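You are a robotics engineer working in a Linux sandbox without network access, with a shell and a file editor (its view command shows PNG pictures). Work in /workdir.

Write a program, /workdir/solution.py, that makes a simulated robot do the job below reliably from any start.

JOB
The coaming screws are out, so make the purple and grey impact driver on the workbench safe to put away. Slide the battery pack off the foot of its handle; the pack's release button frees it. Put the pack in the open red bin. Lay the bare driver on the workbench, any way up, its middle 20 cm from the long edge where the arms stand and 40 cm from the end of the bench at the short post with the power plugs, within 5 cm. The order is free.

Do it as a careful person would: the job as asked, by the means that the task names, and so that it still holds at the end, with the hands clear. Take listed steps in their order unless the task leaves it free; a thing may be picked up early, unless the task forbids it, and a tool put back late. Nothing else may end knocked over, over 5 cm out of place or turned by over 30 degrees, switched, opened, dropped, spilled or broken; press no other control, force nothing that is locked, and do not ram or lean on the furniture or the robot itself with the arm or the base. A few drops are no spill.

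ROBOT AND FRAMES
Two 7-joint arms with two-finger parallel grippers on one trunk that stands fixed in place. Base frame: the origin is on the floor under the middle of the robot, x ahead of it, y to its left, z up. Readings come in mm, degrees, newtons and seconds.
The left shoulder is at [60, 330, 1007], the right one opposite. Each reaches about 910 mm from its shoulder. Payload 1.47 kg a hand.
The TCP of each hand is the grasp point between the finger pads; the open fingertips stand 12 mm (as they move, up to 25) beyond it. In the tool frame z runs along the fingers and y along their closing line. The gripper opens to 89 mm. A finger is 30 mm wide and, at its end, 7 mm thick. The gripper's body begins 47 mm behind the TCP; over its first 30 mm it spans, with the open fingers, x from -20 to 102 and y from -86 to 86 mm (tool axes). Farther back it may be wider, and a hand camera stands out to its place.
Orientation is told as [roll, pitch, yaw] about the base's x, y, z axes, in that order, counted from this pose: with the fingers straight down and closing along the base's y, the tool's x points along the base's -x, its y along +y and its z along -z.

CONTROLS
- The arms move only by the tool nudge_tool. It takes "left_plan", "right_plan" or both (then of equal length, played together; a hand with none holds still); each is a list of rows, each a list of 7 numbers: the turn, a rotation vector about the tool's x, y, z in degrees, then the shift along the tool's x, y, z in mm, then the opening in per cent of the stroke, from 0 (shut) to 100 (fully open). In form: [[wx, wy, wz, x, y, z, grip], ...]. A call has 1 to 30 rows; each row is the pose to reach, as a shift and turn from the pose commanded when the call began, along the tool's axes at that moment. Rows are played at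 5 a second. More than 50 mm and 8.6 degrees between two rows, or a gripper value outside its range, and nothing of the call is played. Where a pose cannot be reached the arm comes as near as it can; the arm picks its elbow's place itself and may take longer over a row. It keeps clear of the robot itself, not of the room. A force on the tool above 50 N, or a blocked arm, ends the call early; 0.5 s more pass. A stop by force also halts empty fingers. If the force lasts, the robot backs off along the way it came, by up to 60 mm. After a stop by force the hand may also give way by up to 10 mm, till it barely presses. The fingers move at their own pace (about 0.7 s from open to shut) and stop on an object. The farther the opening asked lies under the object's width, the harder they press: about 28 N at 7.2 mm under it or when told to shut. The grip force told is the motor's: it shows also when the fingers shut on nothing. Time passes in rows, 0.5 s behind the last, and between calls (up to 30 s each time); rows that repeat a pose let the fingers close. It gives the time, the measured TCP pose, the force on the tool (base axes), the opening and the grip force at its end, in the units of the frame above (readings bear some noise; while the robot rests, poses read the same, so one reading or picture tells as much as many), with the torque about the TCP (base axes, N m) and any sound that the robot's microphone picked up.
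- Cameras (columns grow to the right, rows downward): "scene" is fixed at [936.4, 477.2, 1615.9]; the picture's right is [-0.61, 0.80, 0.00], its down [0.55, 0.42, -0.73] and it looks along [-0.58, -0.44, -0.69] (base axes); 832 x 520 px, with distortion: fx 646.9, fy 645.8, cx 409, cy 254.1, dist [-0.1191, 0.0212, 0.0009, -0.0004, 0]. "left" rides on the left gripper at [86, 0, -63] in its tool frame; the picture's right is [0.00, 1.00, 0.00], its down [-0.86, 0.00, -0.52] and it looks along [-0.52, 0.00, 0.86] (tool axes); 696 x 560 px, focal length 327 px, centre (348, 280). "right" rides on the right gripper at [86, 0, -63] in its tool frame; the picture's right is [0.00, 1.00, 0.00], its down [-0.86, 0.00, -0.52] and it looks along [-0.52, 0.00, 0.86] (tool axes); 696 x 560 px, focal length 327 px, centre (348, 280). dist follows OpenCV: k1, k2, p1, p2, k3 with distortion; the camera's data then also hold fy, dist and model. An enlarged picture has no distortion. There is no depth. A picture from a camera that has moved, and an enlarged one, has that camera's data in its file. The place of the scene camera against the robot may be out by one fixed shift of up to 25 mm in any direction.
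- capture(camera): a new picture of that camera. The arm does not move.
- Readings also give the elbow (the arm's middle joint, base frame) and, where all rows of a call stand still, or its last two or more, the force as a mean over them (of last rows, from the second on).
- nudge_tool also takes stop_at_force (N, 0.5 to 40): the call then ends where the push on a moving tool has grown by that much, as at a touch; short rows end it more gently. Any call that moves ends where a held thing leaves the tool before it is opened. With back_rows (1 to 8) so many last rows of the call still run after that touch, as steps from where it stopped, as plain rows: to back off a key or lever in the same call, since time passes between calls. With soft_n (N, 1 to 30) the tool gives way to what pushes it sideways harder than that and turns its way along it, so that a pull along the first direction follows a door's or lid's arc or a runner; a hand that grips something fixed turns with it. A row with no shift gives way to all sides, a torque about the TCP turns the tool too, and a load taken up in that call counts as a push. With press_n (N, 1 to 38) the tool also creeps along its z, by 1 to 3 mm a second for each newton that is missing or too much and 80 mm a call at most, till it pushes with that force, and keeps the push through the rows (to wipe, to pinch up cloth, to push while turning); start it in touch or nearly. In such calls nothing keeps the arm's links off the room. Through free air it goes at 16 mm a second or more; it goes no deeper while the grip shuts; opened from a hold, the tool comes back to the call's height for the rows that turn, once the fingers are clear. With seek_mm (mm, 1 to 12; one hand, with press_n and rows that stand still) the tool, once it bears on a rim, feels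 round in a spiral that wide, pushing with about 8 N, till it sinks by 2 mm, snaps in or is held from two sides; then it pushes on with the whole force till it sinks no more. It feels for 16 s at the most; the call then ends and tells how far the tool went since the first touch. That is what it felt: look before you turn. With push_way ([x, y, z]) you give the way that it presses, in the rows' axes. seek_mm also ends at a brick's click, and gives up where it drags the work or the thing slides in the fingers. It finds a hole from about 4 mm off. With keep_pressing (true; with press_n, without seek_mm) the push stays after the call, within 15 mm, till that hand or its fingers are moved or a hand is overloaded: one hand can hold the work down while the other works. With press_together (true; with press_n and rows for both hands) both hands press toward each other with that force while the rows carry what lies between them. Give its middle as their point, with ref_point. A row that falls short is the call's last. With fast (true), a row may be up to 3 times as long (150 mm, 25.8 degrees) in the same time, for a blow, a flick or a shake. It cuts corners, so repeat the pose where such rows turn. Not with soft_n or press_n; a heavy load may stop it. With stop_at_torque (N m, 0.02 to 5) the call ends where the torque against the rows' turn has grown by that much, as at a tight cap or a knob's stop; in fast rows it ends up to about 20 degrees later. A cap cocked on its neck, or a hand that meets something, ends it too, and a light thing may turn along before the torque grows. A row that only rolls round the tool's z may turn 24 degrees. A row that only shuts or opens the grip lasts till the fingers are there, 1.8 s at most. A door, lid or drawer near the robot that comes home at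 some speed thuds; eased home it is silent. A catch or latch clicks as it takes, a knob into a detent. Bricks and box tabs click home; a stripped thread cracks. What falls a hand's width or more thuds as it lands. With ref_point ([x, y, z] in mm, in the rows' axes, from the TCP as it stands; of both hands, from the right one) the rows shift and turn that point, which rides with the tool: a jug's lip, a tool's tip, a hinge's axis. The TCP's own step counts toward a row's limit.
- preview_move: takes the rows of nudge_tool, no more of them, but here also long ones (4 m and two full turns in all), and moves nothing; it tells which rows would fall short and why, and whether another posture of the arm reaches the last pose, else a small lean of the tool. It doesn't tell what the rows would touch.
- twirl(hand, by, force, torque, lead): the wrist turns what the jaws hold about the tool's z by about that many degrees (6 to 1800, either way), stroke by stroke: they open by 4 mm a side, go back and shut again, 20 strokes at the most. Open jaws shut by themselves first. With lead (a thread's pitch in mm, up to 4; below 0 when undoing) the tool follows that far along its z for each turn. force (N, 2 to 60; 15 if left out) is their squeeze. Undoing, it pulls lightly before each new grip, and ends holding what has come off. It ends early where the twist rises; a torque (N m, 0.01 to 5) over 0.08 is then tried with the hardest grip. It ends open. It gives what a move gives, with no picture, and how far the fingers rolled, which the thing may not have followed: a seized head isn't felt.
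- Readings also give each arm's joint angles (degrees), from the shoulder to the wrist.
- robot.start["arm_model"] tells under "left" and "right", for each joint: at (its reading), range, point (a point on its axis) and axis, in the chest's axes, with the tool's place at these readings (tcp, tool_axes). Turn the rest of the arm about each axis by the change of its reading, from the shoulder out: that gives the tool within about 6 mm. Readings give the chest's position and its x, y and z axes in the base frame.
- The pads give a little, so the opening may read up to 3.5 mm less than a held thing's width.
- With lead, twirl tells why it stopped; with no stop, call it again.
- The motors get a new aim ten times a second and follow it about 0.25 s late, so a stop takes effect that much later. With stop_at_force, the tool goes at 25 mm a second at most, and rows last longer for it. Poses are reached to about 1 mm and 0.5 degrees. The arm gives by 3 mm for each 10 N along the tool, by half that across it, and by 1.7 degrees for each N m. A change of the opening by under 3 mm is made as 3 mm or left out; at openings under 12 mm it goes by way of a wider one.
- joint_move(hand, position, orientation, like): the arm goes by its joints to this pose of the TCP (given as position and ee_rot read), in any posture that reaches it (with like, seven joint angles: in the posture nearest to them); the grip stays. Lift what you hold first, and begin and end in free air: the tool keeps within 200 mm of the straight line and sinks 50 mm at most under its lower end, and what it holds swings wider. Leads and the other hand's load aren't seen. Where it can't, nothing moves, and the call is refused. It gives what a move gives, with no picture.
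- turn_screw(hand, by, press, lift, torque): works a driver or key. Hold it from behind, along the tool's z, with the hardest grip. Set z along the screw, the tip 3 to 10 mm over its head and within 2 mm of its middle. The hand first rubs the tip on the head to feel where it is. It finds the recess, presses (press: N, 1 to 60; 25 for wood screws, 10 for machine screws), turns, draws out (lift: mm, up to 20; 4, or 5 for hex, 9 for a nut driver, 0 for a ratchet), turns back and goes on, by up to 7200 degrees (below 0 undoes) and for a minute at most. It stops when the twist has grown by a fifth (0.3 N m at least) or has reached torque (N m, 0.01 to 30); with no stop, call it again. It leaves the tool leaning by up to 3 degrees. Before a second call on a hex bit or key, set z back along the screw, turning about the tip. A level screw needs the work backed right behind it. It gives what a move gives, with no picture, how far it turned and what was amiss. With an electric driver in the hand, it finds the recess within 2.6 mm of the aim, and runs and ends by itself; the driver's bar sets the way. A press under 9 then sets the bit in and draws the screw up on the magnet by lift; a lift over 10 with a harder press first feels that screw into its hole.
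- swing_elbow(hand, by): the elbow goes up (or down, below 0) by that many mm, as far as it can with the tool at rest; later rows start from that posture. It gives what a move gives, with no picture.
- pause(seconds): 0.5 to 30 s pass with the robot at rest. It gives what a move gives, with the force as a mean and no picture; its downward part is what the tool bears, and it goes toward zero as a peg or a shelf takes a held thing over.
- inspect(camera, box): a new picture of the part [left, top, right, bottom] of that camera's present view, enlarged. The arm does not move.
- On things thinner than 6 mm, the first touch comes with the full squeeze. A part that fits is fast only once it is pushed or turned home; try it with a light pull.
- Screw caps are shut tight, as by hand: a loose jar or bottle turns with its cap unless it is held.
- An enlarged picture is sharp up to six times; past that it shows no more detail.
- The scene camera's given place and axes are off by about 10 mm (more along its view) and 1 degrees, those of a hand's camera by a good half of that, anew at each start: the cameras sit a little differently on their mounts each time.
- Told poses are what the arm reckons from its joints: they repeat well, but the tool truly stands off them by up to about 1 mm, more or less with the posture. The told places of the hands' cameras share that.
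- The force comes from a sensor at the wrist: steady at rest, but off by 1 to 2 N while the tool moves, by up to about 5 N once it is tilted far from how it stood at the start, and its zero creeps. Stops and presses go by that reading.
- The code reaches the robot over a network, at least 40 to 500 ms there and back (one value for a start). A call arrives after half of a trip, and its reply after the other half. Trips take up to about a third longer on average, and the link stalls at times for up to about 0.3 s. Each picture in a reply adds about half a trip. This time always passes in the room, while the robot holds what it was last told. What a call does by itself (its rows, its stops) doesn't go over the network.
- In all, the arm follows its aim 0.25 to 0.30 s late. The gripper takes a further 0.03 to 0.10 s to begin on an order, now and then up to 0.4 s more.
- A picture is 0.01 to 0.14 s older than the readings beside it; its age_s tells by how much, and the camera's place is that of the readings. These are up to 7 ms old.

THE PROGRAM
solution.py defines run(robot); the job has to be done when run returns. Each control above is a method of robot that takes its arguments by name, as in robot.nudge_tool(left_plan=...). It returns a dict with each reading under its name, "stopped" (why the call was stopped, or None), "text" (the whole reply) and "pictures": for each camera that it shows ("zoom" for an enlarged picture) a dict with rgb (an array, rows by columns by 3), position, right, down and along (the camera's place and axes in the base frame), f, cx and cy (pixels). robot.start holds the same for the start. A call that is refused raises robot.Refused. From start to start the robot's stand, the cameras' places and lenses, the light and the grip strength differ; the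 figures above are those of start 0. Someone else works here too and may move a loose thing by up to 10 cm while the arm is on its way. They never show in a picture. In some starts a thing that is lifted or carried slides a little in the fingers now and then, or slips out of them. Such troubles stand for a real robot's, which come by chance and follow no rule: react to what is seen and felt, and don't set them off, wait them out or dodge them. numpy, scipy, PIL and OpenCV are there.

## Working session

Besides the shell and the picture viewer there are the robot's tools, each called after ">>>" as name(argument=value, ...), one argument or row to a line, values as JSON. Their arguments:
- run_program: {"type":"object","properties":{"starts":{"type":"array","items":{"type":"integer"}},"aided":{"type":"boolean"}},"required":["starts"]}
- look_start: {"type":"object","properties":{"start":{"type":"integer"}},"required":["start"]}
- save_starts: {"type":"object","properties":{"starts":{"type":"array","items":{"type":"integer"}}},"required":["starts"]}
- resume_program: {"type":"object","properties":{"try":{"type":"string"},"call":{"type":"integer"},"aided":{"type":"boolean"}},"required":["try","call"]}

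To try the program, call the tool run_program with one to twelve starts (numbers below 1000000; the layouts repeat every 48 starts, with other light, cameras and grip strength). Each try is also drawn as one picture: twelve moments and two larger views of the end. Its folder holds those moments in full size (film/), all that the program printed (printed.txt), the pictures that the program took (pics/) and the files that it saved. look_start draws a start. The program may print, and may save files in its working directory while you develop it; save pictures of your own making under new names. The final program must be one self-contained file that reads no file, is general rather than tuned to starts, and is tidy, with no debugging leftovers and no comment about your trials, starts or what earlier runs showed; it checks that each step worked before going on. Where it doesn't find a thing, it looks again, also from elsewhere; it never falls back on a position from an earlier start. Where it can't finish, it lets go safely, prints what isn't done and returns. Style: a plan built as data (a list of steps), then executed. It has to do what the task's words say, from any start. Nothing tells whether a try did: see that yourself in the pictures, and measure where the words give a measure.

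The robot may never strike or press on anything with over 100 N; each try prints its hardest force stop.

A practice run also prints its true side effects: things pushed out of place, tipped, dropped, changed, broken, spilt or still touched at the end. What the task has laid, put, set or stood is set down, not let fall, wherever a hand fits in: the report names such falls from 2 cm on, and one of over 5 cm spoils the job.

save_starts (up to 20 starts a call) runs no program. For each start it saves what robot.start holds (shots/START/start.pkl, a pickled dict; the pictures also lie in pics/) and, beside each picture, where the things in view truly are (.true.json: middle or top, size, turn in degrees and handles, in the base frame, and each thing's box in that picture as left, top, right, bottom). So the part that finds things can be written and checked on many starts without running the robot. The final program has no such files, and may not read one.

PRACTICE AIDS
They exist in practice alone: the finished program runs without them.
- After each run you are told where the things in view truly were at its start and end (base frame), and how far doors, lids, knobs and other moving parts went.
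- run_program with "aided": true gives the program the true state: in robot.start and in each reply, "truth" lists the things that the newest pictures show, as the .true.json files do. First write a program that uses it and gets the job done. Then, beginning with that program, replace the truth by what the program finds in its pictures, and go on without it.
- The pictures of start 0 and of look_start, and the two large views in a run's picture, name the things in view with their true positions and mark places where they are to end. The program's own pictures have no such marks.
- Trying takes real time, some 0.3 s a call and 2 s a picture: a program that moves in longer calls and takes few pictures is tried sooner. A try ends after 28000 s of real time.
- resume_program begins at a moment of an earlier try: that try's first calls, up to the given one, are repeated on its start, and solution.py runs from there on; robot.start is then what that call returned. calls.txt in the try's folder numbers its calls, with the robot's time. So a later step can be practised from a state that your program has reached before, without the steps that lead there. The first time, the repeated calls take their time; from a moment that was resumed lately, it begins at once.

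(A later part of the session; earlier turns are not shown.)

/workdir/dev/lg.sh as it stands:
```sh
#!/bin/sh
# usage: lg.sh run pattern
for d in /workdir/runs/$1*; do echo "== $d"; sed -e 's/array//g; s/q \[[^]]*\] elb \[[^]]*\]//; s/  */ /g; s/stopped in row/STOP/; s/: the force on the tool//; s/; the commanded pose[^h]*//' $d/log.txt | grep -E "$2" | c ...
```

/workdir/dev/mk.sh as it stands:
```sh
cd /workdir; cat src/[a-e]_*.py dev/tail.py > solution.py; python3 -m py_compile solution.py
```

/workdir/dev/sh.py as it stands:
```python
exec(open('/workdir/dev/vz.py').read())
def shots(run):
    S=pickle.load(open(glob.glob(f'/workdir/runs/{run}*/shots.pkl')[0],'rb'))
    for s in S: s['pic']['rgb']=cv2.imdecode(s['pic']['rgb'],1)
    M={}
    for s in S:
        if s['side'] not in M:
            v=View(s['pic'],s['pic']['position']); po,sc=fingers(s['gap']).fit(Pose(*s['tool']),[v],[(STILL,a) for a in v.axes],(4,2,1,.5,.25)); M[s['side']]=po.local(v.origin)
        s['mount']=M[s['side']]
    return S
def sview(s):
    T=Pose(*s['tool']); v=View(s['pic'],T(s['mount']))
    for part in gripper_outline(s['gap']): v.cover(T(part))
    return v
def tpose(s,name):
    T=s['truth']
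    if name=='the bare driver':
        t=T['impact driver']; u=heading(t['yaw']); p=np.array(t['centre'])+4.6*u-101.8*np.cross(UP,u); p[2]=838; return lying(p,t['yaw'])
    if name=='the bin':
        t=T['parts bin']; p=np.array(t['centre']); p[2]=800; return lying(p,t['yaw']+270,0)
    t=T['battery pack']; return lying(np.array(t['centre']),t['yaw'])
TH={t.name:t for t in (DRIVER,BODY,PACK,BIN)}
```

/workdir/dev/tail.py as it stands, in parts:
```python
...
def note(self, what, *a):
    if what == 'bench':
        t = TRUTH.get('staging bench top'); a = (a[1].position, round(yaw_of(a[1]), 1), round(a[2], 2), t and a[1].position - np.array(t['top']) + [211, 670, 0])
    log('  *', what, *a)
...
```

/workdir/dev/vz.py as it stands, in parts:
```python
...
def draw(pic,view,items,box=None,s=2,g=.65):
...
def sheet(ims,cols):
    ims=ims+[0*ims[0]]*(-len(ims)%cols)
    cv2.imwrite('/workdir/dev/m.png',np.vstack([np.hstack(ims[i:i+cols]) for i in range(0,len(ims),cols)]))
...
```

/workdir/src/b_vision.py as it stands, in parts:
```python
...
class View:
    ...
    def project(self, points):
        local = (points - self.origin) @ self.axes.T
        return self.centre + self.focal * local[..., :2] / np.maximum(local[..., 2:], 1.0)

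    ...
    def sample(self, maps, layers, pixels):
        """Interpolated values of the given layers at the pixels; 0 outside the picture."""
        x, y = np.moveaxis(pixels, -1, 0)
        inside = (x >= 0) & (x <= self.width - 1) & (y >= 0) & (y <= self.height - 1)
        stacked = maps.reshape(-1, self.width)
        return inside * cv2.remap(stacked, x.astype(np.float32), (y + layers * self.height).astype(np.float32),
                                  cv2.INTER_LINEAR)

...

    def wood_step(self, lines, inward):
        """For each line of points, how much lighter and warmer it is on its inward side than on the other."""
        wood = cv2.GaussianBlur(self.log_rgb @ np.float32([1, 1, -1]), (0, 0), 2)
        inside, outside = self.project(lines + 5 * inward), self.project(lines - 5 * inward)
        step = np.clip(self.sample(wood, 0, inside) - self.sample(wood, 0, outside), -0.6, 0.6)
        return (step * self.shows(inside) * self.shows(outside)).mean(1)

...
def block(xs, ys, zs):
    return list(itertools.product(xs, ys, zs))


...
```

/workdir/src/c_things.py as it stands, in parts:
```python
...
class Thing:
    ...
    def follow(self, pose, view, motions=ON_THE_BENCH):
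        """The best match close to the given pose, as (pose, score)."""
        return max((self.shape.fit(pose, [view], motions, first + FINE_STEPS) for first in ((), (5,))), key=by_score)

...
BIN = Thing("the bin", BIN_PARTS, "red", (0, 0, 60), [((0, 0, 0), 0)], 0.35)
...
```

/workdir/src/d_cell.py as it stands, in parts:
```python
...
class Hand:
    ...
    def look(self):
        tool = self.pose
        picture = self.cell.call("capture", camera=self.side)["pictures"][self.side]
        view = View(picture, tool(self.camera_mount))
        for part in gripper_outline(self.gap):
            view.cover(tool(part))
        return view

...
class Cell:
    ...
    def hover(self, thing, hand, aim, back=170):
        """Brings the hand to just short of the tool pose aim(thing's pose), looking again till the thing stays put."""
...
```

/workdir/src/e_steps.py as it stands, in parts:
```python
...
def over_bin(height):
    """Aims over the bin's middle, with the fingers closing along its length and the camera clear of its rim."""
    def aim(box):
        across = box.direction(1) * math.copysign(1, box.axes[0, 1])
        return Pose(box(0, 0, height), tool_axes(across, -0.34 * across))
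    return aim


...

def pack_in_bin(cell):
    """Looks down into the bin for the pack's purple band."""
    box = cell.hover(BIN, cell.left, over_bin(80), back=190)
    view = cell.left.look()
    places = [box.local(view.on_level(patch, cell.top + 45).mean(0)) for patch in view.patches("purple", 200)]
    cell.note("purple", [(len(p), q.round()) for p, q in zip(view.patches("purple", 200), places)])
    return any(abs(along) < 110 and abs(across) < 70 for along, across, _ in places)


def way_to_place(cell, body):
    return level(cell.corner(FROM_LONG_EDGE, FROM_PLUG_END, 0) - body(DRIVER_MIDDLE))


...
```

```bash
cd /workdir && cat dev/vz.py; cat > dev/t20.py <<'E'
exec(open('/workdir/dev/sh.py').read())
for run in ['023','024','025_start0','025_start2','025_start4','025_start7']:
    S=shots(run)
    print(run,[(i,s['side'][0],[u[1][4:7]+u[0][0] for u in s['uses']]) for i,s in enumerate(S) if s['side']=='left'])
E
python3 dev/t20.py
```

```text
import glob,json,pickle,time,os
exec(''.join(open(f).read() for f in sorted(glob.glob('/workdir/src/[abc]_*.py'))))
np.set_printoptions(precision=1, suppress=True, linewidth=200)
CAM_AT=np.array([86.0,0,-63]); CAM_R=np.array([[0,1.0,0],[-0.856,0,-0.517],[-0.517,0,0.856]])
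def load(p):
    p=p.replace('.png',''); d=json.load(open(p+'.json')); d={k:(np.array(v) if isinstance(v,list) else v) for k,v in d.items()}; d['rgb']=cv2.imread(p+'.png')[:,:,::-1].copy(); return d
def toolpose(pic):
    R=Rotation.from_matrix(np.array([pic['right'],pic['down'],pic['along']]).T@CAM_R).as_matrix()
    return Pose(pic['position']-R@CAM_AT,R)
def draw(pic,view,items,box=None,s=2,g=.65):
    im=cv2.resize(np.uint8(255*(pic['rgb'][:,:,::-1]/255.)**g),None,fx=s,fy=s,interpolation=cv2.INTER_CUBIC)
    allp=[]
    for sh,po in items:
        (P,_,_),(Q,_,_)=sh.marks(po,view,3)
        for p in (view.project(P)+.5)*s: cv2.circle(im,(int(p[0]*8),int(p[1]*8)),6,(0,255,0),-1,cv2.LINE_AA,3); allp.append(p)
    if box=='auto':
        c=(np.min(allp,0)+np.max(allp,0))/2/s; return lambda w,h: cv2.getRectSubPix(im,(int(w*s),int(h*s)),tuple(c*s))
    return im if box is None else im[box[1]*s:box[3]*s,box[0]*s:box[2]*s]
def sheet(ims,cols):
    ims=ims+[0*ims[0]]*(-len(ims)%cols)
    cv2.imwrite('/workdir/dev/m.png',np.vstack([np.hstack(ims[i:i+cols]) for i in range(0,len(ims),cols)]))
Z3=np.zeros(3)
def calib(pic,gap=88.7):
    v=View(pic);T=toolpose(pic);F=fingers(gap);mo=[(Z3,a) for a in v.axes]
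    po,s=F.fit(T,[v],mo,(4,2,1,.5,.25))
    return -T.axes.T@(po.position-T.position),s
def cview(pic,off,gap=88.7):
    T=toolpose(pic); v=View(pic,T.axes@off)
    for part in gripper_outline(gap): v.cover(T(part))
    return v
def lying(p,yaw,tilt=-3): return Pose(p,turn(UP*yaw)@turn([tilt,0,0]))
023 [(0, 'l', []), (4, 'l', ['bins']), (20, 'l', ['pacs', 'pacf']), (21, 'l', ['pacs', 'pacf']), (22, 'l', ['pacs', 'pacf']), (23, 'l', ['pacs', 'pacf']), (24, 'l', ['pacf']), (25, 'l', []), (26, 'l', ['bins', 'binf']), (27, 'l', []), (28, 'l', [])]
024 [(0, 'l', []), (4, 'l', ['bins']), (9, 'l', ['bins', 'binf']), (26, 'l', ['bins', 'binf']), (27, 'l', []), (28, 'l', ['pacs', 'pacf']), (29, 'l', ['pacf']), (30, 'l', ['bins', 'binf']), (31, 'l', ['bins', 'binf']), (32, 'l', [])]
025_start0 [(0, 'l', []), (4, 'l', ['bins']), (9, 'l', ['bins', 'binf']), (23, 'l', ['bins', 'binf']), (24, 'l', []), (25, 'l', ['pacs', 'pacf']), (26, 'l', ['pacf']), (27, 'l', ['bins', 'binf']), (28, 'l', ['bins', 'binf']), (29, 'l', [])]
025_start2 [(0, 'l', []), (4, 'l', ['bins']), (9, 'l', ['bins', 'binf']), (23, 'l', ['bins', 'binf']), (24, 'l', []), (25, 'l', ['pacs', 'pacf']), (26, 'l', ['pacf']), (27, 'l', ['bins', 'binf']), (28, 'l', ['bins', 'binf']), (29, 'l', [])]
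025_start4 [(0, 'l', []), (4, 'l', ['bins']), (9, 'l', ['bins', 'binf']), (23, 'l', ['bins', 'binf']), (24, 'l', []), (25, 'l', ['pacs', 'pacf']), (26, 'l', ['pacf']), (27, 'l', ['bins', 'binf']), (28, 'l', ['bins', 'binf']), (29, 'l', [])]
025_start7 [(0, 'l', []), (4, 'l', ['bins']), (9, 'l', ['bins', 'binf']), (23, 'l', ['bins', 'binf']), (24, 'l', []), (25, 'l', ['pacs', 'pacf']), (26, 'l', ['pacf']), (27, 'l', ['bins', 'binf']), (28, 'l', []), (29, 'l', ['pacs']), (30, 'l', ['pacs']), (31, 'l', ['pacs']), (32, 'l', ['pacs', 'pacf']), (33, 'l', ['pacs', 'pacf']), (34, 'l', ['pacs', 'pacf']), (35, 'l', ['pacf']), (36, 'l', ['bins', 'binf']), (37, 'l', ['bins', 'binf']), (38, 'l', [])]
```

```bash
cd /workdir && cat > dev/t21.py <<'E'
exec(open('/workdir/dev/sh.py').read())
ims=[]
for run,idx in [('023',[28]),('025_start0',[24,29]),('025_start2',[24,29]),('025_start4',[29]),('025_start7',[28,38])]:
    S=shots(run)
    for i in idx:
        s=S[i]; v=sview(s); box=tpose(s,'the bin')
        po,sc=BIN.follow(box,v); print(run,i,round(sc,2),(po.position-box.position), s['tool'][0].round())
        im=draw(s['pic'],v,[(BIN.shape,po)],s=1)
        red=cv2.cvtColor(np.uint8(255*v.colours[1]),cv2.COLOR_GRAY2BGR)
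        ims.append(cv2.resize(np.hstack([im,red]),None,fx=.55,fy=.55,interpolation=cv2.INTER_AREA))
sheet(ims,2)
E
python3 dev/t21.py
```

```text
023 28 0.56 [ 5. -1.  0.] [ 470.  280. 1120.]
025_start0 24 0.6 [ 0.4 -0.4  0. ] [ 455.  356. 1057.]
025_start0 29 0.58 [ 0.4 -0.4  0. ] [ 454.  359. 1057.]
025_start2 24 0.55 [-0.6 -1.   0. ] [ 455.  251. 1058.]
025_start2 29 0.53 [-1.  -0.6  0. ] [ 451.  257. 1057.]
025_start4 29 0.55 [-0.6  2.4  0. ] [ 450.  309. 1057.]
025_start7 28 0.6 [ 0.  -2.4  0. ] [ 452.  251. 1058.]
025_start7 38 0.6 [ 0.4 -1.6  0. ] [ 450.  254. 1057.]
```

View /workdir/dev/m.png

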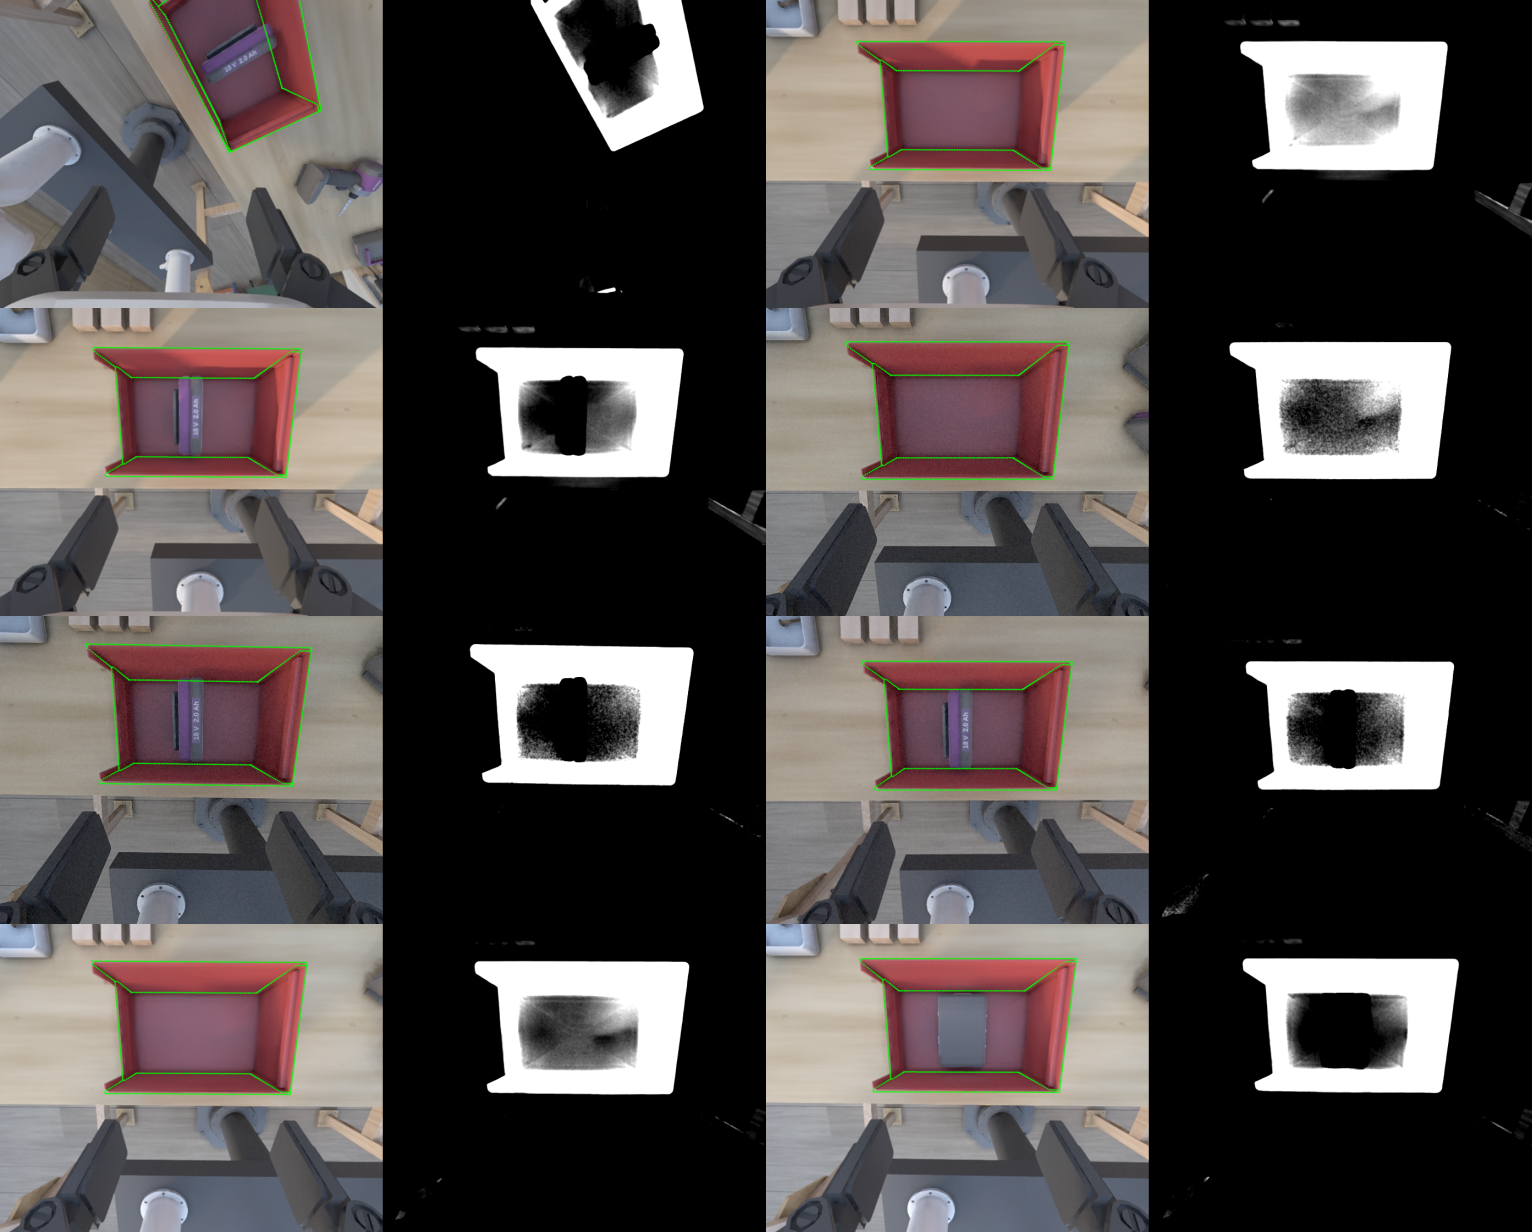

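```bash
cd /workdir && cat > dev/t22.py <<'E'
exec(open('/workdir/dev/sh.py').read())
for run,idx in [('023',[28]),('024',[27,32]),('025_start0',[24,29]),('025_start2',[24,29]),('025_start4',[24,29]),('025_start7',[24,28,38])]:
    S=shots(run)
    for i in idx:
        s=S[i]; v=sview(s); box=tpose(s,'the bin')
        po,sc=BIN.follow(box,v)
        pts=po(block(range(-98,106,3),range(-64,65,3),[10]))
        px=v.project(pts)
        red=v.log_rgb@np.float32([1,-1,0])
        r=v.sample(red,0,px[None])[0]
        print(run,i,np.round(np.percentile(r,[1,3,6,10,25,50,75,95]),2).tolist(), round((r<0.35*np.median(r)).mean(),3), round((r<0.35*np.percentile(r,75)).mean(),3))
E
python3 dev/t22.py
```

```text
023 28 [-0.1, -0.08, -0.03, 0.0, 0.31, 0.43, 0.47, 0.54] 0.203 0.211
024 27 [0.42, 0.42, 0.43, 0.43, 0.45, 0.47, 0.5, 0.55] 0.0 0.0
024 32 [-0.09, -0.07, -0.03, 0.04, 0.35, 0.4, 0.44, 0.5] 0.136 0.137
025_start0 24 [0.46, 0.46, 0.47, 0.47, 0.49, 0.51, 0.54, 0.59] 0.0 0.0
025_start0 29 [-0.06, -0.03, 0.0, 0.05, 0.37, 0.44, 0.47, 0.53] 0.143 0.147
025_start2 24 [0.4, 0.41, 0.42, 0.42, 0.44, 0.47, 0.51, 0.57] 0.0 0.0
025_start2 29 [-0.1, -0.07, -0.04, 0.03, 0.35, 0.42, 0.46, 0.53] 0.145 0.146
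025_start4 24 [0.43, 0.44, 0.45, 0.46, 0.47, 0.49, 0.52, 0.58] 0.0 0.0
025_start4 29 [-0.08, -0.04, -0.0, 0.06, 0.37, 0.43, 0.47, 0.53] 0.139 0.141
025_start7 24 [0.43, 0.43, 0.44, 0.44, 0.46, 0.48, 0.51, 0.56] 0.0 0.0
025_start7 28 [0.44, 0.44, 0.45, 0.45, 0.47, 0.48, 0.51, 0.57] 0.0 0.0
025_start7 38 [-0.07, -0.07, -0.06, -0.06, -0.05, 0.4, 0.46, 0.52] 0.403 0.407
```

```bash
cd /workdir && python3 - <<'E'
p='src/e_steps.py'; s=open(p).read()
a=s.index('def pack_in_bin'); b=s.index('def way_to_place')
s=s[:a]+'''def pack_in_bin(cell):
    """Looks down into the bin: the pack hides a part of its red floor."""
    box = cell.hover(BIN, cell.left, over_bin(80), back=190)
    redness = cell.left.look().redness(box(block(range(-98, 106, 3), range(-64, 65, 3), [10])))
    cell.note("hidden floor", np.mean(redness < 0.4 * np.percentile(redness, 75)))
    return np.mean(redness < 0.4 * np.percentile(redness, 75)) > 0.06


'''+s[b:]
open(p,'w').write(s)
p='src/b_vision.py'; s=open(p).read()
s=s.replace('''    def wood_step(self''','''    def redness(self, points):
        return self.sample(self.log_rgb @ np.float32([1, -1, 0]), 0, self.project(points)[None])[0]

    def wood_step(self''')
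open(p,'w').write(s)
E
sh dev/mk.sh
```

```text
(no output)
```

>>> run_program(
  starts=[6,8,9,10,12,13],
  aided=true,
)

```text
start 6: the program ran to its end; ended at 236 s after 124 calls; force stops 0; side effects: none; picture: runs/026_start6/film.png
truly, at the start (base frame, mm): impact driver middle [546.0, 17.0, 832.0], turned 44.0 degrees; battery pack middle [620.0, -53.0, 838.0], turned 44.0 degrees; parts bin middle [470.0, 300.0, 862.0], turned -180.0 degrees; staging bench top top [546.0, 30.0, 800.0], turned 90.0 degrees; impact driver chuck middle [546.0, 100.0, 829.0], turned to -0.0 degrees (shut 0.0, open 360.0); impact driver direction switch middle [525.0, 35.0, 835.0], slid to -4.0 (shut -4.0, open 4.0); impact driver trigger middle [550.0, 39.0, 832.0], slid to -0.0 (shut 0.0, open 8.0)
truly, at the end (base frame, mm): impact driver middle [531.0, -246.0, 831.0], turned -121.0 degrees; battery pack middle [470.0, 300.0, 842.0], turned -180.0 degrees; parts bin middle [470.0, 300.0, 862.0], turned -180.0 degrees; staging bench top top [546.0, 30.0, 800.0], turned 90.0 degrees; impact driver chuck middle [553.0, -327.0, 828.0], turned to -0.0 degrees (shut 0.0, open 360.0); impact driver trigger middle [533.0, -268.0, 831.0], slid to -0.0 (shut 0.0, open 8.0); impact driver direction switch middle [556.0, -257.0, 834.0], slid to -3.9 (shut -4.0, open 4.0); wooden wedge middle [670.0, 390.0, 809.0], turned -180.0 degrees; wooden wedge middle [670.0, 436.0, 809.0], turned -180.0 degrees; battery charger middle [660.0, -485.0, 824.0], turned 90.0 degrees; wooden wedge middle [670.0, 482.0, 809.0], turned -180.0 degrees; aft toe rail middle [788.0, 343.0, 819.0], turned 90.0 degrees; forward toe rail middle [788.0, -302.0, 819.0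], turned 90.0 degrees; old bronze screw middle [644.0, 580.0, 809.0], turned 102.0 degrees; screw tray middle [660.0, 590.0, 816.0], turned -180.0 degrees
truly, parts that move: impact driver chuck turns from 0 (shut) to 360 (open) degrees: -0 at the start, -0 to -0 on the way, -0 at the end; impact driver direction switch slides from -4 (shut) to 4 (open) mm: -4 at the start, -4 to -3.9 on the way, -3.9 at the end; impact driver trigger slides from 0 (shut) to 8 (open) mm: -0 at the start, -0 to -0 on the way, -0 at the end; impact driver pack release button slides from 0 (shut) to 4 (open) mm: -0 at the start, -0 to 4 on the way, -0 at the end
Done: the pack is in the bin and the bare driver lies at its place.
top 800.1 cams [-0.3 -2.8 -2.5] [-3.8  1.7  4.9] presses 1

start 8: the program ran to its end; ended at 263 s after 118 calls; force stops 0; side effects: none; picture: runs/026_start8/film.png
truly, at the start (base frame, mm): impact driver middle [646.0, 17.0, 832.0], turned 44.0 degrees; battery pack middle [720.0, -53.0, 838.0], turned 44.0 degrees; parts bin middle [570.0, 300.0, 862.0], turned 180.0 degrees; staging bench top top [646.0, 30.0, 800.0], turned 90.0 degrees; impact driver direction switch middle [625.0, 34.0, 835.0], slid to -4.0 (shut -4.0, open 4.0); impact driver chuck middle [646.0, 100.0, 829.0], turned to -0.0 degrees (shut 0.0, open 360.0)
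truly, at the end (base frame, mm): impact driver middle [632.0, -253.0, 831.0], turned -123.0 degrees; battery pack middle [567.0, 303.0, 842.0], turned 1.0 degrees; parts bin middle [570.0, 300.0, 862.0], turned -180.0 degrees; staging bench top top [646.0, 30.0, 800.0], turned 90.0 degrees; impact driver chuck middle [650.0, -334.0, 828.0], turned to -0.0 degrees (shut 0.0, open 360.0); impact driver trigger middle [632.0, -275.0, 831.0], slid to -0.0 (shut 0.0, open 8.0); impact driver direction switch middle [656.0, -265.0, 834.0], slid to -3.9 (shut -4.0, open 4.0); wooden wedge middle [770.0, 390.0, 809.0], turned -180.0 degrees; wooden wedge middle [770.0, 436.0, 809.0], turned -180.0 degrees; battery charger middle [760.0, -485.0, 824.0], turned 90.0 degrees; wooden wedge middle [770.0, 482.0, 809.0], turned -180.0 degrees; old bronze screw middle [744.0, 580.0, 809.0], turned 102.0 degrees; old bronze screw middle [764.0, 580.0, 809.0], turned 92.0 degrees; screw tray middle [760.0, 590.0, 816.0], turned -180.0 degrees
truly, parts that move: impact driver direction switch slides from -4 (shut) to 4 (open) mm: -4 at the start, -4 to -3.9 on the way, -3.9 at the end; impact driver chuck turns from 0 (shut) to 360 (open) degrees: -0 at the start, -0 to -0 on the way, -0 at the end; impact driver trigger slides from 0 (shut) to 8 (open) mm: -0 at the start, -0 to -0 on the way, -0 at the end; impact driver pack release button slides from 0 (shut) to 4 (open) mm: -0 at the start, -0 to 4 on the way, -0 at the end
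Done: the pack is in the bin and the bare driver lies at its place.
top 800.3 cams [ 4.6  0.6 -8.5] [-2.  -1.  -0.5] presses 1

start 9: the program ran to its end; ended at 241 s after 123 calls; force stops 0; side effects: none; picture: runs/026_start9/film.png
truly, at the start (base frame, mm): impact driver middle [596.0, 17.0, 832.0], turned 44.0 degrees; battery pack middle [670.0, -53.0, 838.0], turned 44.0 degrees; parts bin middle [520.0, 300.0, 862.0], turned -180.0 degrees; impact driver direction switch middle [575.0, 35.0, 835.0], slid to -4.0 (shut -4.0, open 4.0); impact driver chuck middle [596.0, 100.0, 829.0], turned to -0.0 degrees (shut 0.0, open 360.0); impact driver trigger middle [600.0, 39.0, 832.0], slid to -0.0 (shut 0.0, open 8.0)
truly, at the end (base frame, mm): impact driver middle [582.0, -251.0, 831.0], turned -121.0 degrees; battery pack middle [521.0, 304.0, 842.0], turned 0.0 degrees; parts bin middle [520.0, 300.0, 862.0], turned -180.0 degrees; staging bench top top [596.0, 30.0, 800.0], turned 90.0 degrees; impact driver pack release button middle [578.0, 308.0, 841.0], slid to -0.0 (shut 0.0, open 4.0); impact driver chuck middle [603.0, -332.0, 828.0], turned to -0.0 degrees (shut 0.0, open 360.0); impact driver trigger middle [584.0, -273.0, 831.0], slid to -0.0 (shut 0.0, open 8.0); impact driver direction switch middle [607.0, -263.0, 834.0], slid to -3.9 (shut -4.0, open 4.0); wooden wedge middle [720.0, 390.0, 809.0], turned -180.0 degrees; wooden wedge middle [720.0, 436.0, 809.0], turned -180.0 degrees; battery charger middle [710.0, -485.0, 824.0], turned 90.0 degrees; wooden wedge middle [720.0, 482.0, 809.0], turned -180.0 degrees; old bronze screw middle [694.0, 580.0, 809.0], turned 102.0 degrees; old bronze screw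 middle [713.0, 580.0, 809.0], turned 92.0 degrees; screw tray middle [710.0, 590.0, 816.0], turned -180.0 degrees; aft toe rail middle [838.0, 343.0, 819.0], turned 90.0 degrees
truly, parts that move: impact driver direction switch slides from -4 (shut) to 4 (open) mm: -4 at the start, -4 to -3.9 on the way, -3.9 at the end; impact driver chuck turns from 0 (shut) to 360 (open) degrees: -0 at the start, -0 to -0 on the way, -0 at the end; impact driver trigger slides from 0 (shut) to 8 (open) mm: -0 at the start, -0 to -0 on the way, -0 at the end; impact driver pack release button slides from 0 (shut) to 4 (open) mm: -0 at the start, -0 to 4 on the way, -0 at the end
Done: the pack is in the bin and the bare driver lies at its place.
top 800.4 cams [ 2.4  0.5 -7.5] [ 2.6  0.1 -6.4] presses 1

start 10: the program ran to its end; ended at 298 s after 136 calls; force stops 0; side effects: none; picture: runs/026_start10/film.png
truly, at the start (base frame, mm): impact driver middle [596.0, 67.0, 832.0], turned 44.0 degrees; battery pack middle [670.0, -3.0, 838.0], turned 44.0 degrees; parts bin middle [520.0, 350.0, 862.0], turned -180.0 degrees; staging bench top top [596.0, 80.0, 800.0], turned 90.0 degrees; impact driver direction switch middle [575.0, 85.0, 835.0], slid to -4.0 (shut -4.0, open 4.0); impact driver chuck middle [596.0, 150.0, 829.0], turned to -0.0 degrees (shut 0.0, open 360.0); impact driver trigger middle [600.0, 89.0, 832.0], slid to -0.0 (shut 0.0, open 8.0)
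truly, at the end (base frame, mm): impact driver middle [583.0, -200.0, 831.0], turned -123.0 degrees; battery pack middle [519.0, 353.0, 842.0], turned 0.0 degrees; parts bin middle [520.0, 350.0, 862.0], turned -180.0 degrees; staging bench top top [596.0, 80.0, 800.0], turned 90.0 degrees; impact driver chuck middle [602.0, -281.0, 828.0], turned to -0.0 degrees (shut 0.0, open 360.0); impact driver trigger middle [584.0, -222.0, 831.0], slid to -0.0 (shut 0.0, open 8.0); impact driver direction switch middle [607.0, -212.0, 834.0], slid to -3.9 (shut -4.0, open 4.0); battery charger middle [710.0, -435.0, 824.0], turned 90.0 degrees; wooden wedge middle [720.0, 440.0, 809.0], turned -180.0 degrees; wooden wedge middle [720.0, 486.0, 809.0], turned -180.0 degrees; wooden wedge middle [720.0, 532.0, 809.0], turned -180.0 degrees; forward toe rail middle [838.0, -252.0, 819.0], turned 90.0 degrees; old bronze screw middle [694.0, 630.0, 809.0], turned 102.0 degrees
truly, parts that move: impact driver direction switch slides from -4 (shut) to 4 (open) mm: -4 at the start, -4 to -3.9 on the way, -3.9 at the end; impact driver chuck turns from 0 (shut) to 360 (open) degrees: -0 at the start, -0 to -0 on the way, -0 at the end; impact driver trigger slides from 0 (shut) to 8 (open) mm: -0 at the start, -0 to -0 on the way, -0 at the end; impact driver pack release button slides from 0 (shut) to 4 (open) mm: -0 at the start, -0 to 4 on the way, -0 at the end
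Setback in the step 'put the pack in the red bin': the left hand was stopped: stopped in row 7 (left hand): the held thing left the tool; the commanded pose is now the measured one.
Done: the pack is in the bin and the bare driver lies at its place.
top 800.4 cams [-0.2 -2.3 -7.9] [-0.4  2.6  0.3] presses 1

start 12: the program ran to its end; ended at 283 s after 124 calls; force stops 1, the hardest at 50 N; side effects: none; picture: runs/026_start12/film.png
truly, at the start (base frame, mm): impact driver middle [596.0, -33.0, 832.0], turned 44.0 degrees; battery pack middle [670.0, -103.0, 838.0], turned 44.0 degrees; parts bin middle [520.0, 250.0, 862.0], turned -180.0 degrees; staging bench top top [596.0, -20.0, 800.0], turned 90.0 degrees; impact driver direction switch middle [575.0, -15.0, 835.0], slid to -4.0 (shut -4.0, open 4.0)
truly, at the end (base frame, mm): impact driver middle [581.0, -297.0, 831.0], turned -125.0 degrees; battery pack middle [520.0, 253.0, 842.0], turned -1.0 degrees; parts bin middle [520.0, 250.0, 862.0], turned -180.0 degrees; staging bench top top [596.0, -20.0, 800.0], turned 90.0 degrees; impact driver trigger middle [581.0, -319.0, 831.0], slid to -0.0 (shut 0.0, open 8.0); impact driver direction switch middle [605.0, -310.0, 834.0], slid to -3.9 (shut -4.0, open 4.0); impact driver chuck middle [597.0, -379.0, 828.0], turned to -0.0 degrees (shut 0.0, open 360.0); wooden wedge middle [720.0, 340.0, 809.0], turned -180.0 degrees; wooden wedge middle [720.0, 386.0, 809.0], turned -180.0 degrees; wooden wedge middle [720.0, 432.0, 809.0], turned -180.0 degrees; battery charger middle [710.0, -535.0, 824.0], turned 90.0 degrees; old bronze screw middle [694.0, 530.0, 809.0], turned 102.0 degrees; screw tray middle [710.0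, 540.0, 816.0], turned -180.0 degrees; forward toe rail middle [838.0, -352.0, 819.0], turned 90.0 degrees; aft toe rail middle [838.0, 293.0, 819.0], turned 90.0 degrees; battery charger plug middle [695.0, -698.0, 875.0], turned -180.0 degrees
truly, parts that move: impact driver direction switch slides from -4 (shut) to 4 (open) mm: -4 at the start, -4 to -3.9 on the way, -3.9 at the end; impact driver trigger slides from 0 (shut) to 8 (open) mm: -0 at the start, -0 to -0 on the way, -0 at the end; impact driver pack release button slides from 0 (shut) to 4 (open) mm: -0 at the start, -0 to 4 on the way, -0 at the end; impact driver chuck turns from 0 (shut) to 360 (open) degrees: -0 at the start, -0 to -0 on the way, -0 at the end
Done: the pack is in the bin and the bare driver lies at its place.
top 801.0 cams [-4.6  0.6  5.3] [-3.2  5.  -0.1] presses 1

start 13: the program ran to its end; ended at 255 s after 124 calls; force stops 0; side effects: none; picture: runs/026_start13/film.png
truly, at the start (base frame, mm): impact driver middle [646.0, 17.0, 832.0], turned 44.0 degrees; battery pack middle [720.0, -53.0, 838.0], turned 44.0 degrees; parts bin middle [570.0, 300.0, 862.0], turned -180.0 degrees; staging bench top top [646.0, 30.0, 800.0], turned 90.0 degrees; impact driver direction switch middle [625.0, 35.0, 835.0], slid to -4.0 (shut -4.0, open 4.0); impact driver chuck middle [646.0, 100.0, 829.0], turned to -0.0 degrees (shut 0.0, open 360.0); impact driver trigger middle [650.0, 39.0, 832.0], slid to -0.0 (shut 0.0, open 8.0)
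truly, at the end (base frame, mm): impact driver middle [632.0, -245.0, 831.0], turned -120.0 degrees; battery pack middle [569.0, 301.0, 842.0], turned 0.0 degrees; parts bin middle [570.0, 300.0, 862.0], turned -180.0 degrees; staging bench top top [646.0, 30.0, 800.0], turned 90.0 degrees; impact driver chuck middle [655.0, -325.0, 828.0], turned to -0.0 degrees (shut 0.0, open 360.0); impact driver trigger middle [634.0, -267.0, 831.0], slid to -0.0 (shut 0.0, open 8.0); impact driver direction switch middle [656.0, -256.0, 834.0], slid to -3.9 (shut -4.0, open 4.0); wooden wedge middle [770.0, 390.0, 809.0], turned -180.0 degrees; wooden wedge middle [770.0, 436.0, 809.0], turned -180.0 degrees; battery charger middle [760.0, -485.0, 824.0], turned 90.0 degrees; wooden wedge middle [770.0, 482.0, 809.0], turned -180.0 degrees; battery charger plug middle [745.0, -648.0, 875.0], turned -180.0 degrees; old bronze screw middle [744.0, 580.0, 809.0], turned 102.0 degrees; screw tray middle [760.0, 590.0, 816.0], turned -180.0 degrees
truly, parts that move: impact driver direction switch slides from -4 (shut) to 4 (open) mm: -4 at the start, -4 to -3.9 on the way, -3.9 at the end; impact driver chuck turns from 0 (shut) to 360 (open) degrees: -0 at the start, -0 to -0 on the way, -0 at the end; impact driver trigger slides from 0 (shut) to 8 (open) mm: -0 at the start, -0 to -0 on the way, -0 at the end; impact driver pack release button slides from 0 (shut) to 4 (open) mm: -0 at the start, -0 to 4 on the way, -0 at the end
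Done: the pack is in the bin and the bare driver lies at its place.
top 800.2 cams [-4.2  4.2  5.4] [ 7.6  0.5 -3.1] presses 1
```

```bash
cd /workdir && cp solution.py dev/sol_026.py; sh dev/lg.sh 026_start12 "rock|heard|STOP|offset" 170; sh dev/lg.sh 026_start10 "." 150 | sed -n '/weight\|left the/,$p' | head -70
```

```text
== /workdir/runs/026_start12
21 nudge r [ 490. -368. 813.] yaw -140 F [-0.6 -0.3 0.6] g 88.8 STOP 18 (right hand) changed by as much as was askedhe row's line, as far along as 
114 nudge r [ 484. -160. 873.] yaw -202 F [-5.4 -7.2 1.8] g 89.2 heard: click
 * rock 0 [-12.3 -16.2 4.7] [-0.7 0.4 -0.2] -7.785264417516304
 * rock 0 [-17.4 -27. 5. ] [-1.4 0.8 -0.9] -8.34506322399707
 * rock 0 [-20.2 -33.5 5. ] [-0.7 0.4 -1. ] -8.562502674615194
 * rock 3 [-20.9 -35.1 4.2] [ 0.1 -0. -1. ] -8.355070546850346
 * rock 6 [-21.3 -34.8 2.8] [-0.2 0.1 -1. ] -8.965426445465956
 * rock 9 [-20.6 -34.8 1.6] [-0. 0. -1.] -8.766775132602847
 * rock 12 [-16.4 -34.3 -2.6] [ 0. -0. -0.9] -9.0805751672677
 * rock 15 [-13.9 -39.6 -4.9] [ 2.4 -1.4 -1.1] -9.073802922829753
 * rock 18 [-11.3 -39.8 -4.9] [ 4.2 -2.3 -0.8] -9.119928290951366
138 nudge r [ 492. -122. 871.] yaw -182 F [-18.6 -37.1 -3.1] g 89.2 heard: pop
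 * rock 21 [-18.5 -36.7 -3.4] [ 3.8 -2.1 -0.1] -9.139613624150844
139 nudge l [533. -46. 861.] yaw 240 F [ 0.8 -1. 0.4] g 0.0 STOP 4 (right hand) passed its limit at 50 N (the readings are from after the stop)he me
139 nudge r [ 490. -120. 876.] yaw -181 F [-0.1 -1.5 0.7] g 88.8 STOP 4 (right hand) passed its limit at 50 N (the readings are from after the stop)he me
 * offset 31.610124960208562
 * offset 101.95696452658781
 * offset 101.95696452658781
234 nudge l [520. 251. 870.] yaw 180 F [ 0.5 -0.6 -2. ] g 44.0 STOP 10 (left hand) changed by as much as was askedhe row's line, as far along as t
207 nudge l [ 486. -103. 965.] yaw 45 F [ 0. 0.5 -0.3] g 0.0 STOP 7 (left hand): the held thing left the toolhe measured one
208 nudge l [ 487. -103. 996.] yaw 45 F [-0.2 0.8 0.3] g 0.0 
210 swing l [ 487. -103. 996.] yaw 45 F [0. 0. 0.2] g 0.0 
216 nudge l [ 540. 360. 1120.] yaw 230 F [ 0.2 0.2 -0.3] g 88.8 
218 nudge l [ 460. 351. 1061.] yaw 181 F [0.1 0.8 0.2] g 88.8 
 search #28 the bin 0.61 (([521., 352., 800.]), 90) err u 1.7 v -1.5 yaw 0.5 tilt 0
 follow #28 the bin 0.60 (([521., 352., 800.]), 90) err u 1.8 v -1.4 yaw 0.5 tilt 0
 * hidden floor 0.0
225 nudge l [ 525. -64. 1026.] yaw 45 F [-0.4 0.3 0.2] g 88.8 
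 search #30 the pack 0.67 (([ 474., -109., 838.]), -136) err u 2.2 v 2.3 yaw 0.2 tilt 86
 follow #30 the pack 0.67 (([ 474., -109., 838.]), -136) err u 2.4 v 2.4 yaw 0.2 tilt 86
228 nudge l [491. -93. 933.] yaw 44 F [-0.2 0.5 0.1] g 88.8 
 follow #31 the pack 0.64 (([ 474., -108., 838.]), -136) err u 2.0 v 1.4 yaw 0.2 tilt 86
233 nudge l [ 474. -110. 865.] yaw 44 F [-0.2 0.5 0. ] g 88.8 
235 nudge l [ 474. -110. 866.] yaw 44 F [-0.6 0.6 2.5] g 44.4 
238 nudge l [ 474. -110. 1025.] yaw 44 F [ 0.3 0.7 -3.3] g 44.0 
 * weight [ 0.3 0.7 -3.3] 44.0
243 nudge l [ 522. 352. 1025.] yaw 180 F [-0.1 0.5 -3.8] g 44.0 
 search #32 the bin 0.58 (([521., 352., 800.]), 91) err u 2.2 v -1.3 yaw 0.6 tilt 0
 follow #32 the bin 0.58 (([521., 352., 800.]), 90) err u 2.4 v -1.0 yaw 0.5 tilt 0
246 nudge l [ 521. 352. 1011.] yaw 181 F [ 0. 0.7 -3.6] g 44.0 
252 nudge l [521. 353. 883.] yaw 181 F [-0.5 1. -3.3] g 44.0 
255 nudge l [522. 352. 870.] yaw 181 F [ 0.1 1. -2.3] g 44.0 STOP 10 (left hand) changed by as much as was askedhe row's line, as far along as t
 * down [ 0.6 -0.3 1.7] [ 0.1 1. -2.3]
256 nudge l [522. 352. 870.] yaw 181 F [0. 0.8 0.1] g 66.4 
259 nudge l [ 521. 352. 1001.] yaw 181 F [0.2 1. 0.1] g 66.4 
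261 nudge l [ 459. 352. 1060.] yaw 180 F [0.2 0.8 0.1] g 88.8 
 search #33 the bin 0.59 (([521., 352., 800.]), 90) err u 1.8 v -1.0 yaw 0.5 tilt 0
 follow #33 the bin 0.59 (([521., 352., 800.]), 90) err u 2.0 v -1.0 yaw 0.5 tilt 0
 * hidden floor 0.146374829001368
266 nudge r [ 637. -78. 1003.] yaw -218 F [ 0.2 0. -0.2] g 88.8 
 search #35 the bare driver 0.60 (([574., -48., 838.]), -124) err u -0.5 v -0.6 yaw -0.6 tilt 87
 follow #35 the bare driver 0.60 (([574., -48., 838.]), -124) err u -0.4 v -0.4 yaw -0.6 tilt 87
 search #36 the bare driver 0.60 (([574., -47., 838.]), -124) err u -0.6 v -0.7 yaw -0.6 tilt 87
 follow #36 the bare driver 0.60 (([574., -47., 838.]), -124) err u -0.8 v -0.6 yaw -0.6 tilt 87
271 nudge r [644. -76. 906.] yaw -218 F [0.2 0.3 0.2] g 88.8 
 follow #37 the bare driver 0.56 (([575., -48., 838.]), -124) err u -1.1 v 0.2 yaw -0.9 tilt 87
276 nudge r [649. -73. 836.] yaw -218 F [ 0.1 0.2 -0.1] g 88.8 
277 nudge r [649. -73. 834.] yaw -218 F [-0.7 -0.1 0.5] g 45.2 
279 nudge r [649. -73. 850.] yaw -218 F [ 0.1 -0.2 -7. ] g 45.2 
282 nudge r [ 571. -175. 846.] yaw -218 F [ 1.3 0.7 -5.2] g 45.2 
283 nudge r [ 571. -174. 846.] yaw -219 F [ 0.4 -0.5 -5.8] g 45.2 
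285 nudge r [ 571. -173. 835.] yaw -218 F [-2. 1.7 3.5] g 45.2 
287 nudge r [ 571. -173. 835.] yaw -218 F [ 0. -0.1 -0.3] g 66.8 
289 nudge r [ 566. -176. 881.] yaw -218 F [ 0.2 0.1 -0.2] g 66.8 
291 nudge r [ 567. -177. 995.] yaw -218 F [-0.2 -0.1 -0.3] g 88.8 
292 nudge r [ 570. -175. 1004.] yaw -218 F [0. 0.1 0. ] g 88.8 
 search #38 the bare driver 0.60 (([ 495., -148., 838.]), -124) err u -0.3 v -0.3 yaw -0.6 tilt 87
 follow #38 the bare driver 0.60 (([ 495., -148., 838.]), -124) err u -0.3 v -0.2 yaw -0.6 tilt 87
296 nudge r [ 540. -360. 1120.] yaw -230 F [ 0. 0.3 -0.1] g 88.8 
298 nudge l [ 540. 360. 1120.] yaw 230 F [-0.2 0.3 -0.1] g 88.8 
```

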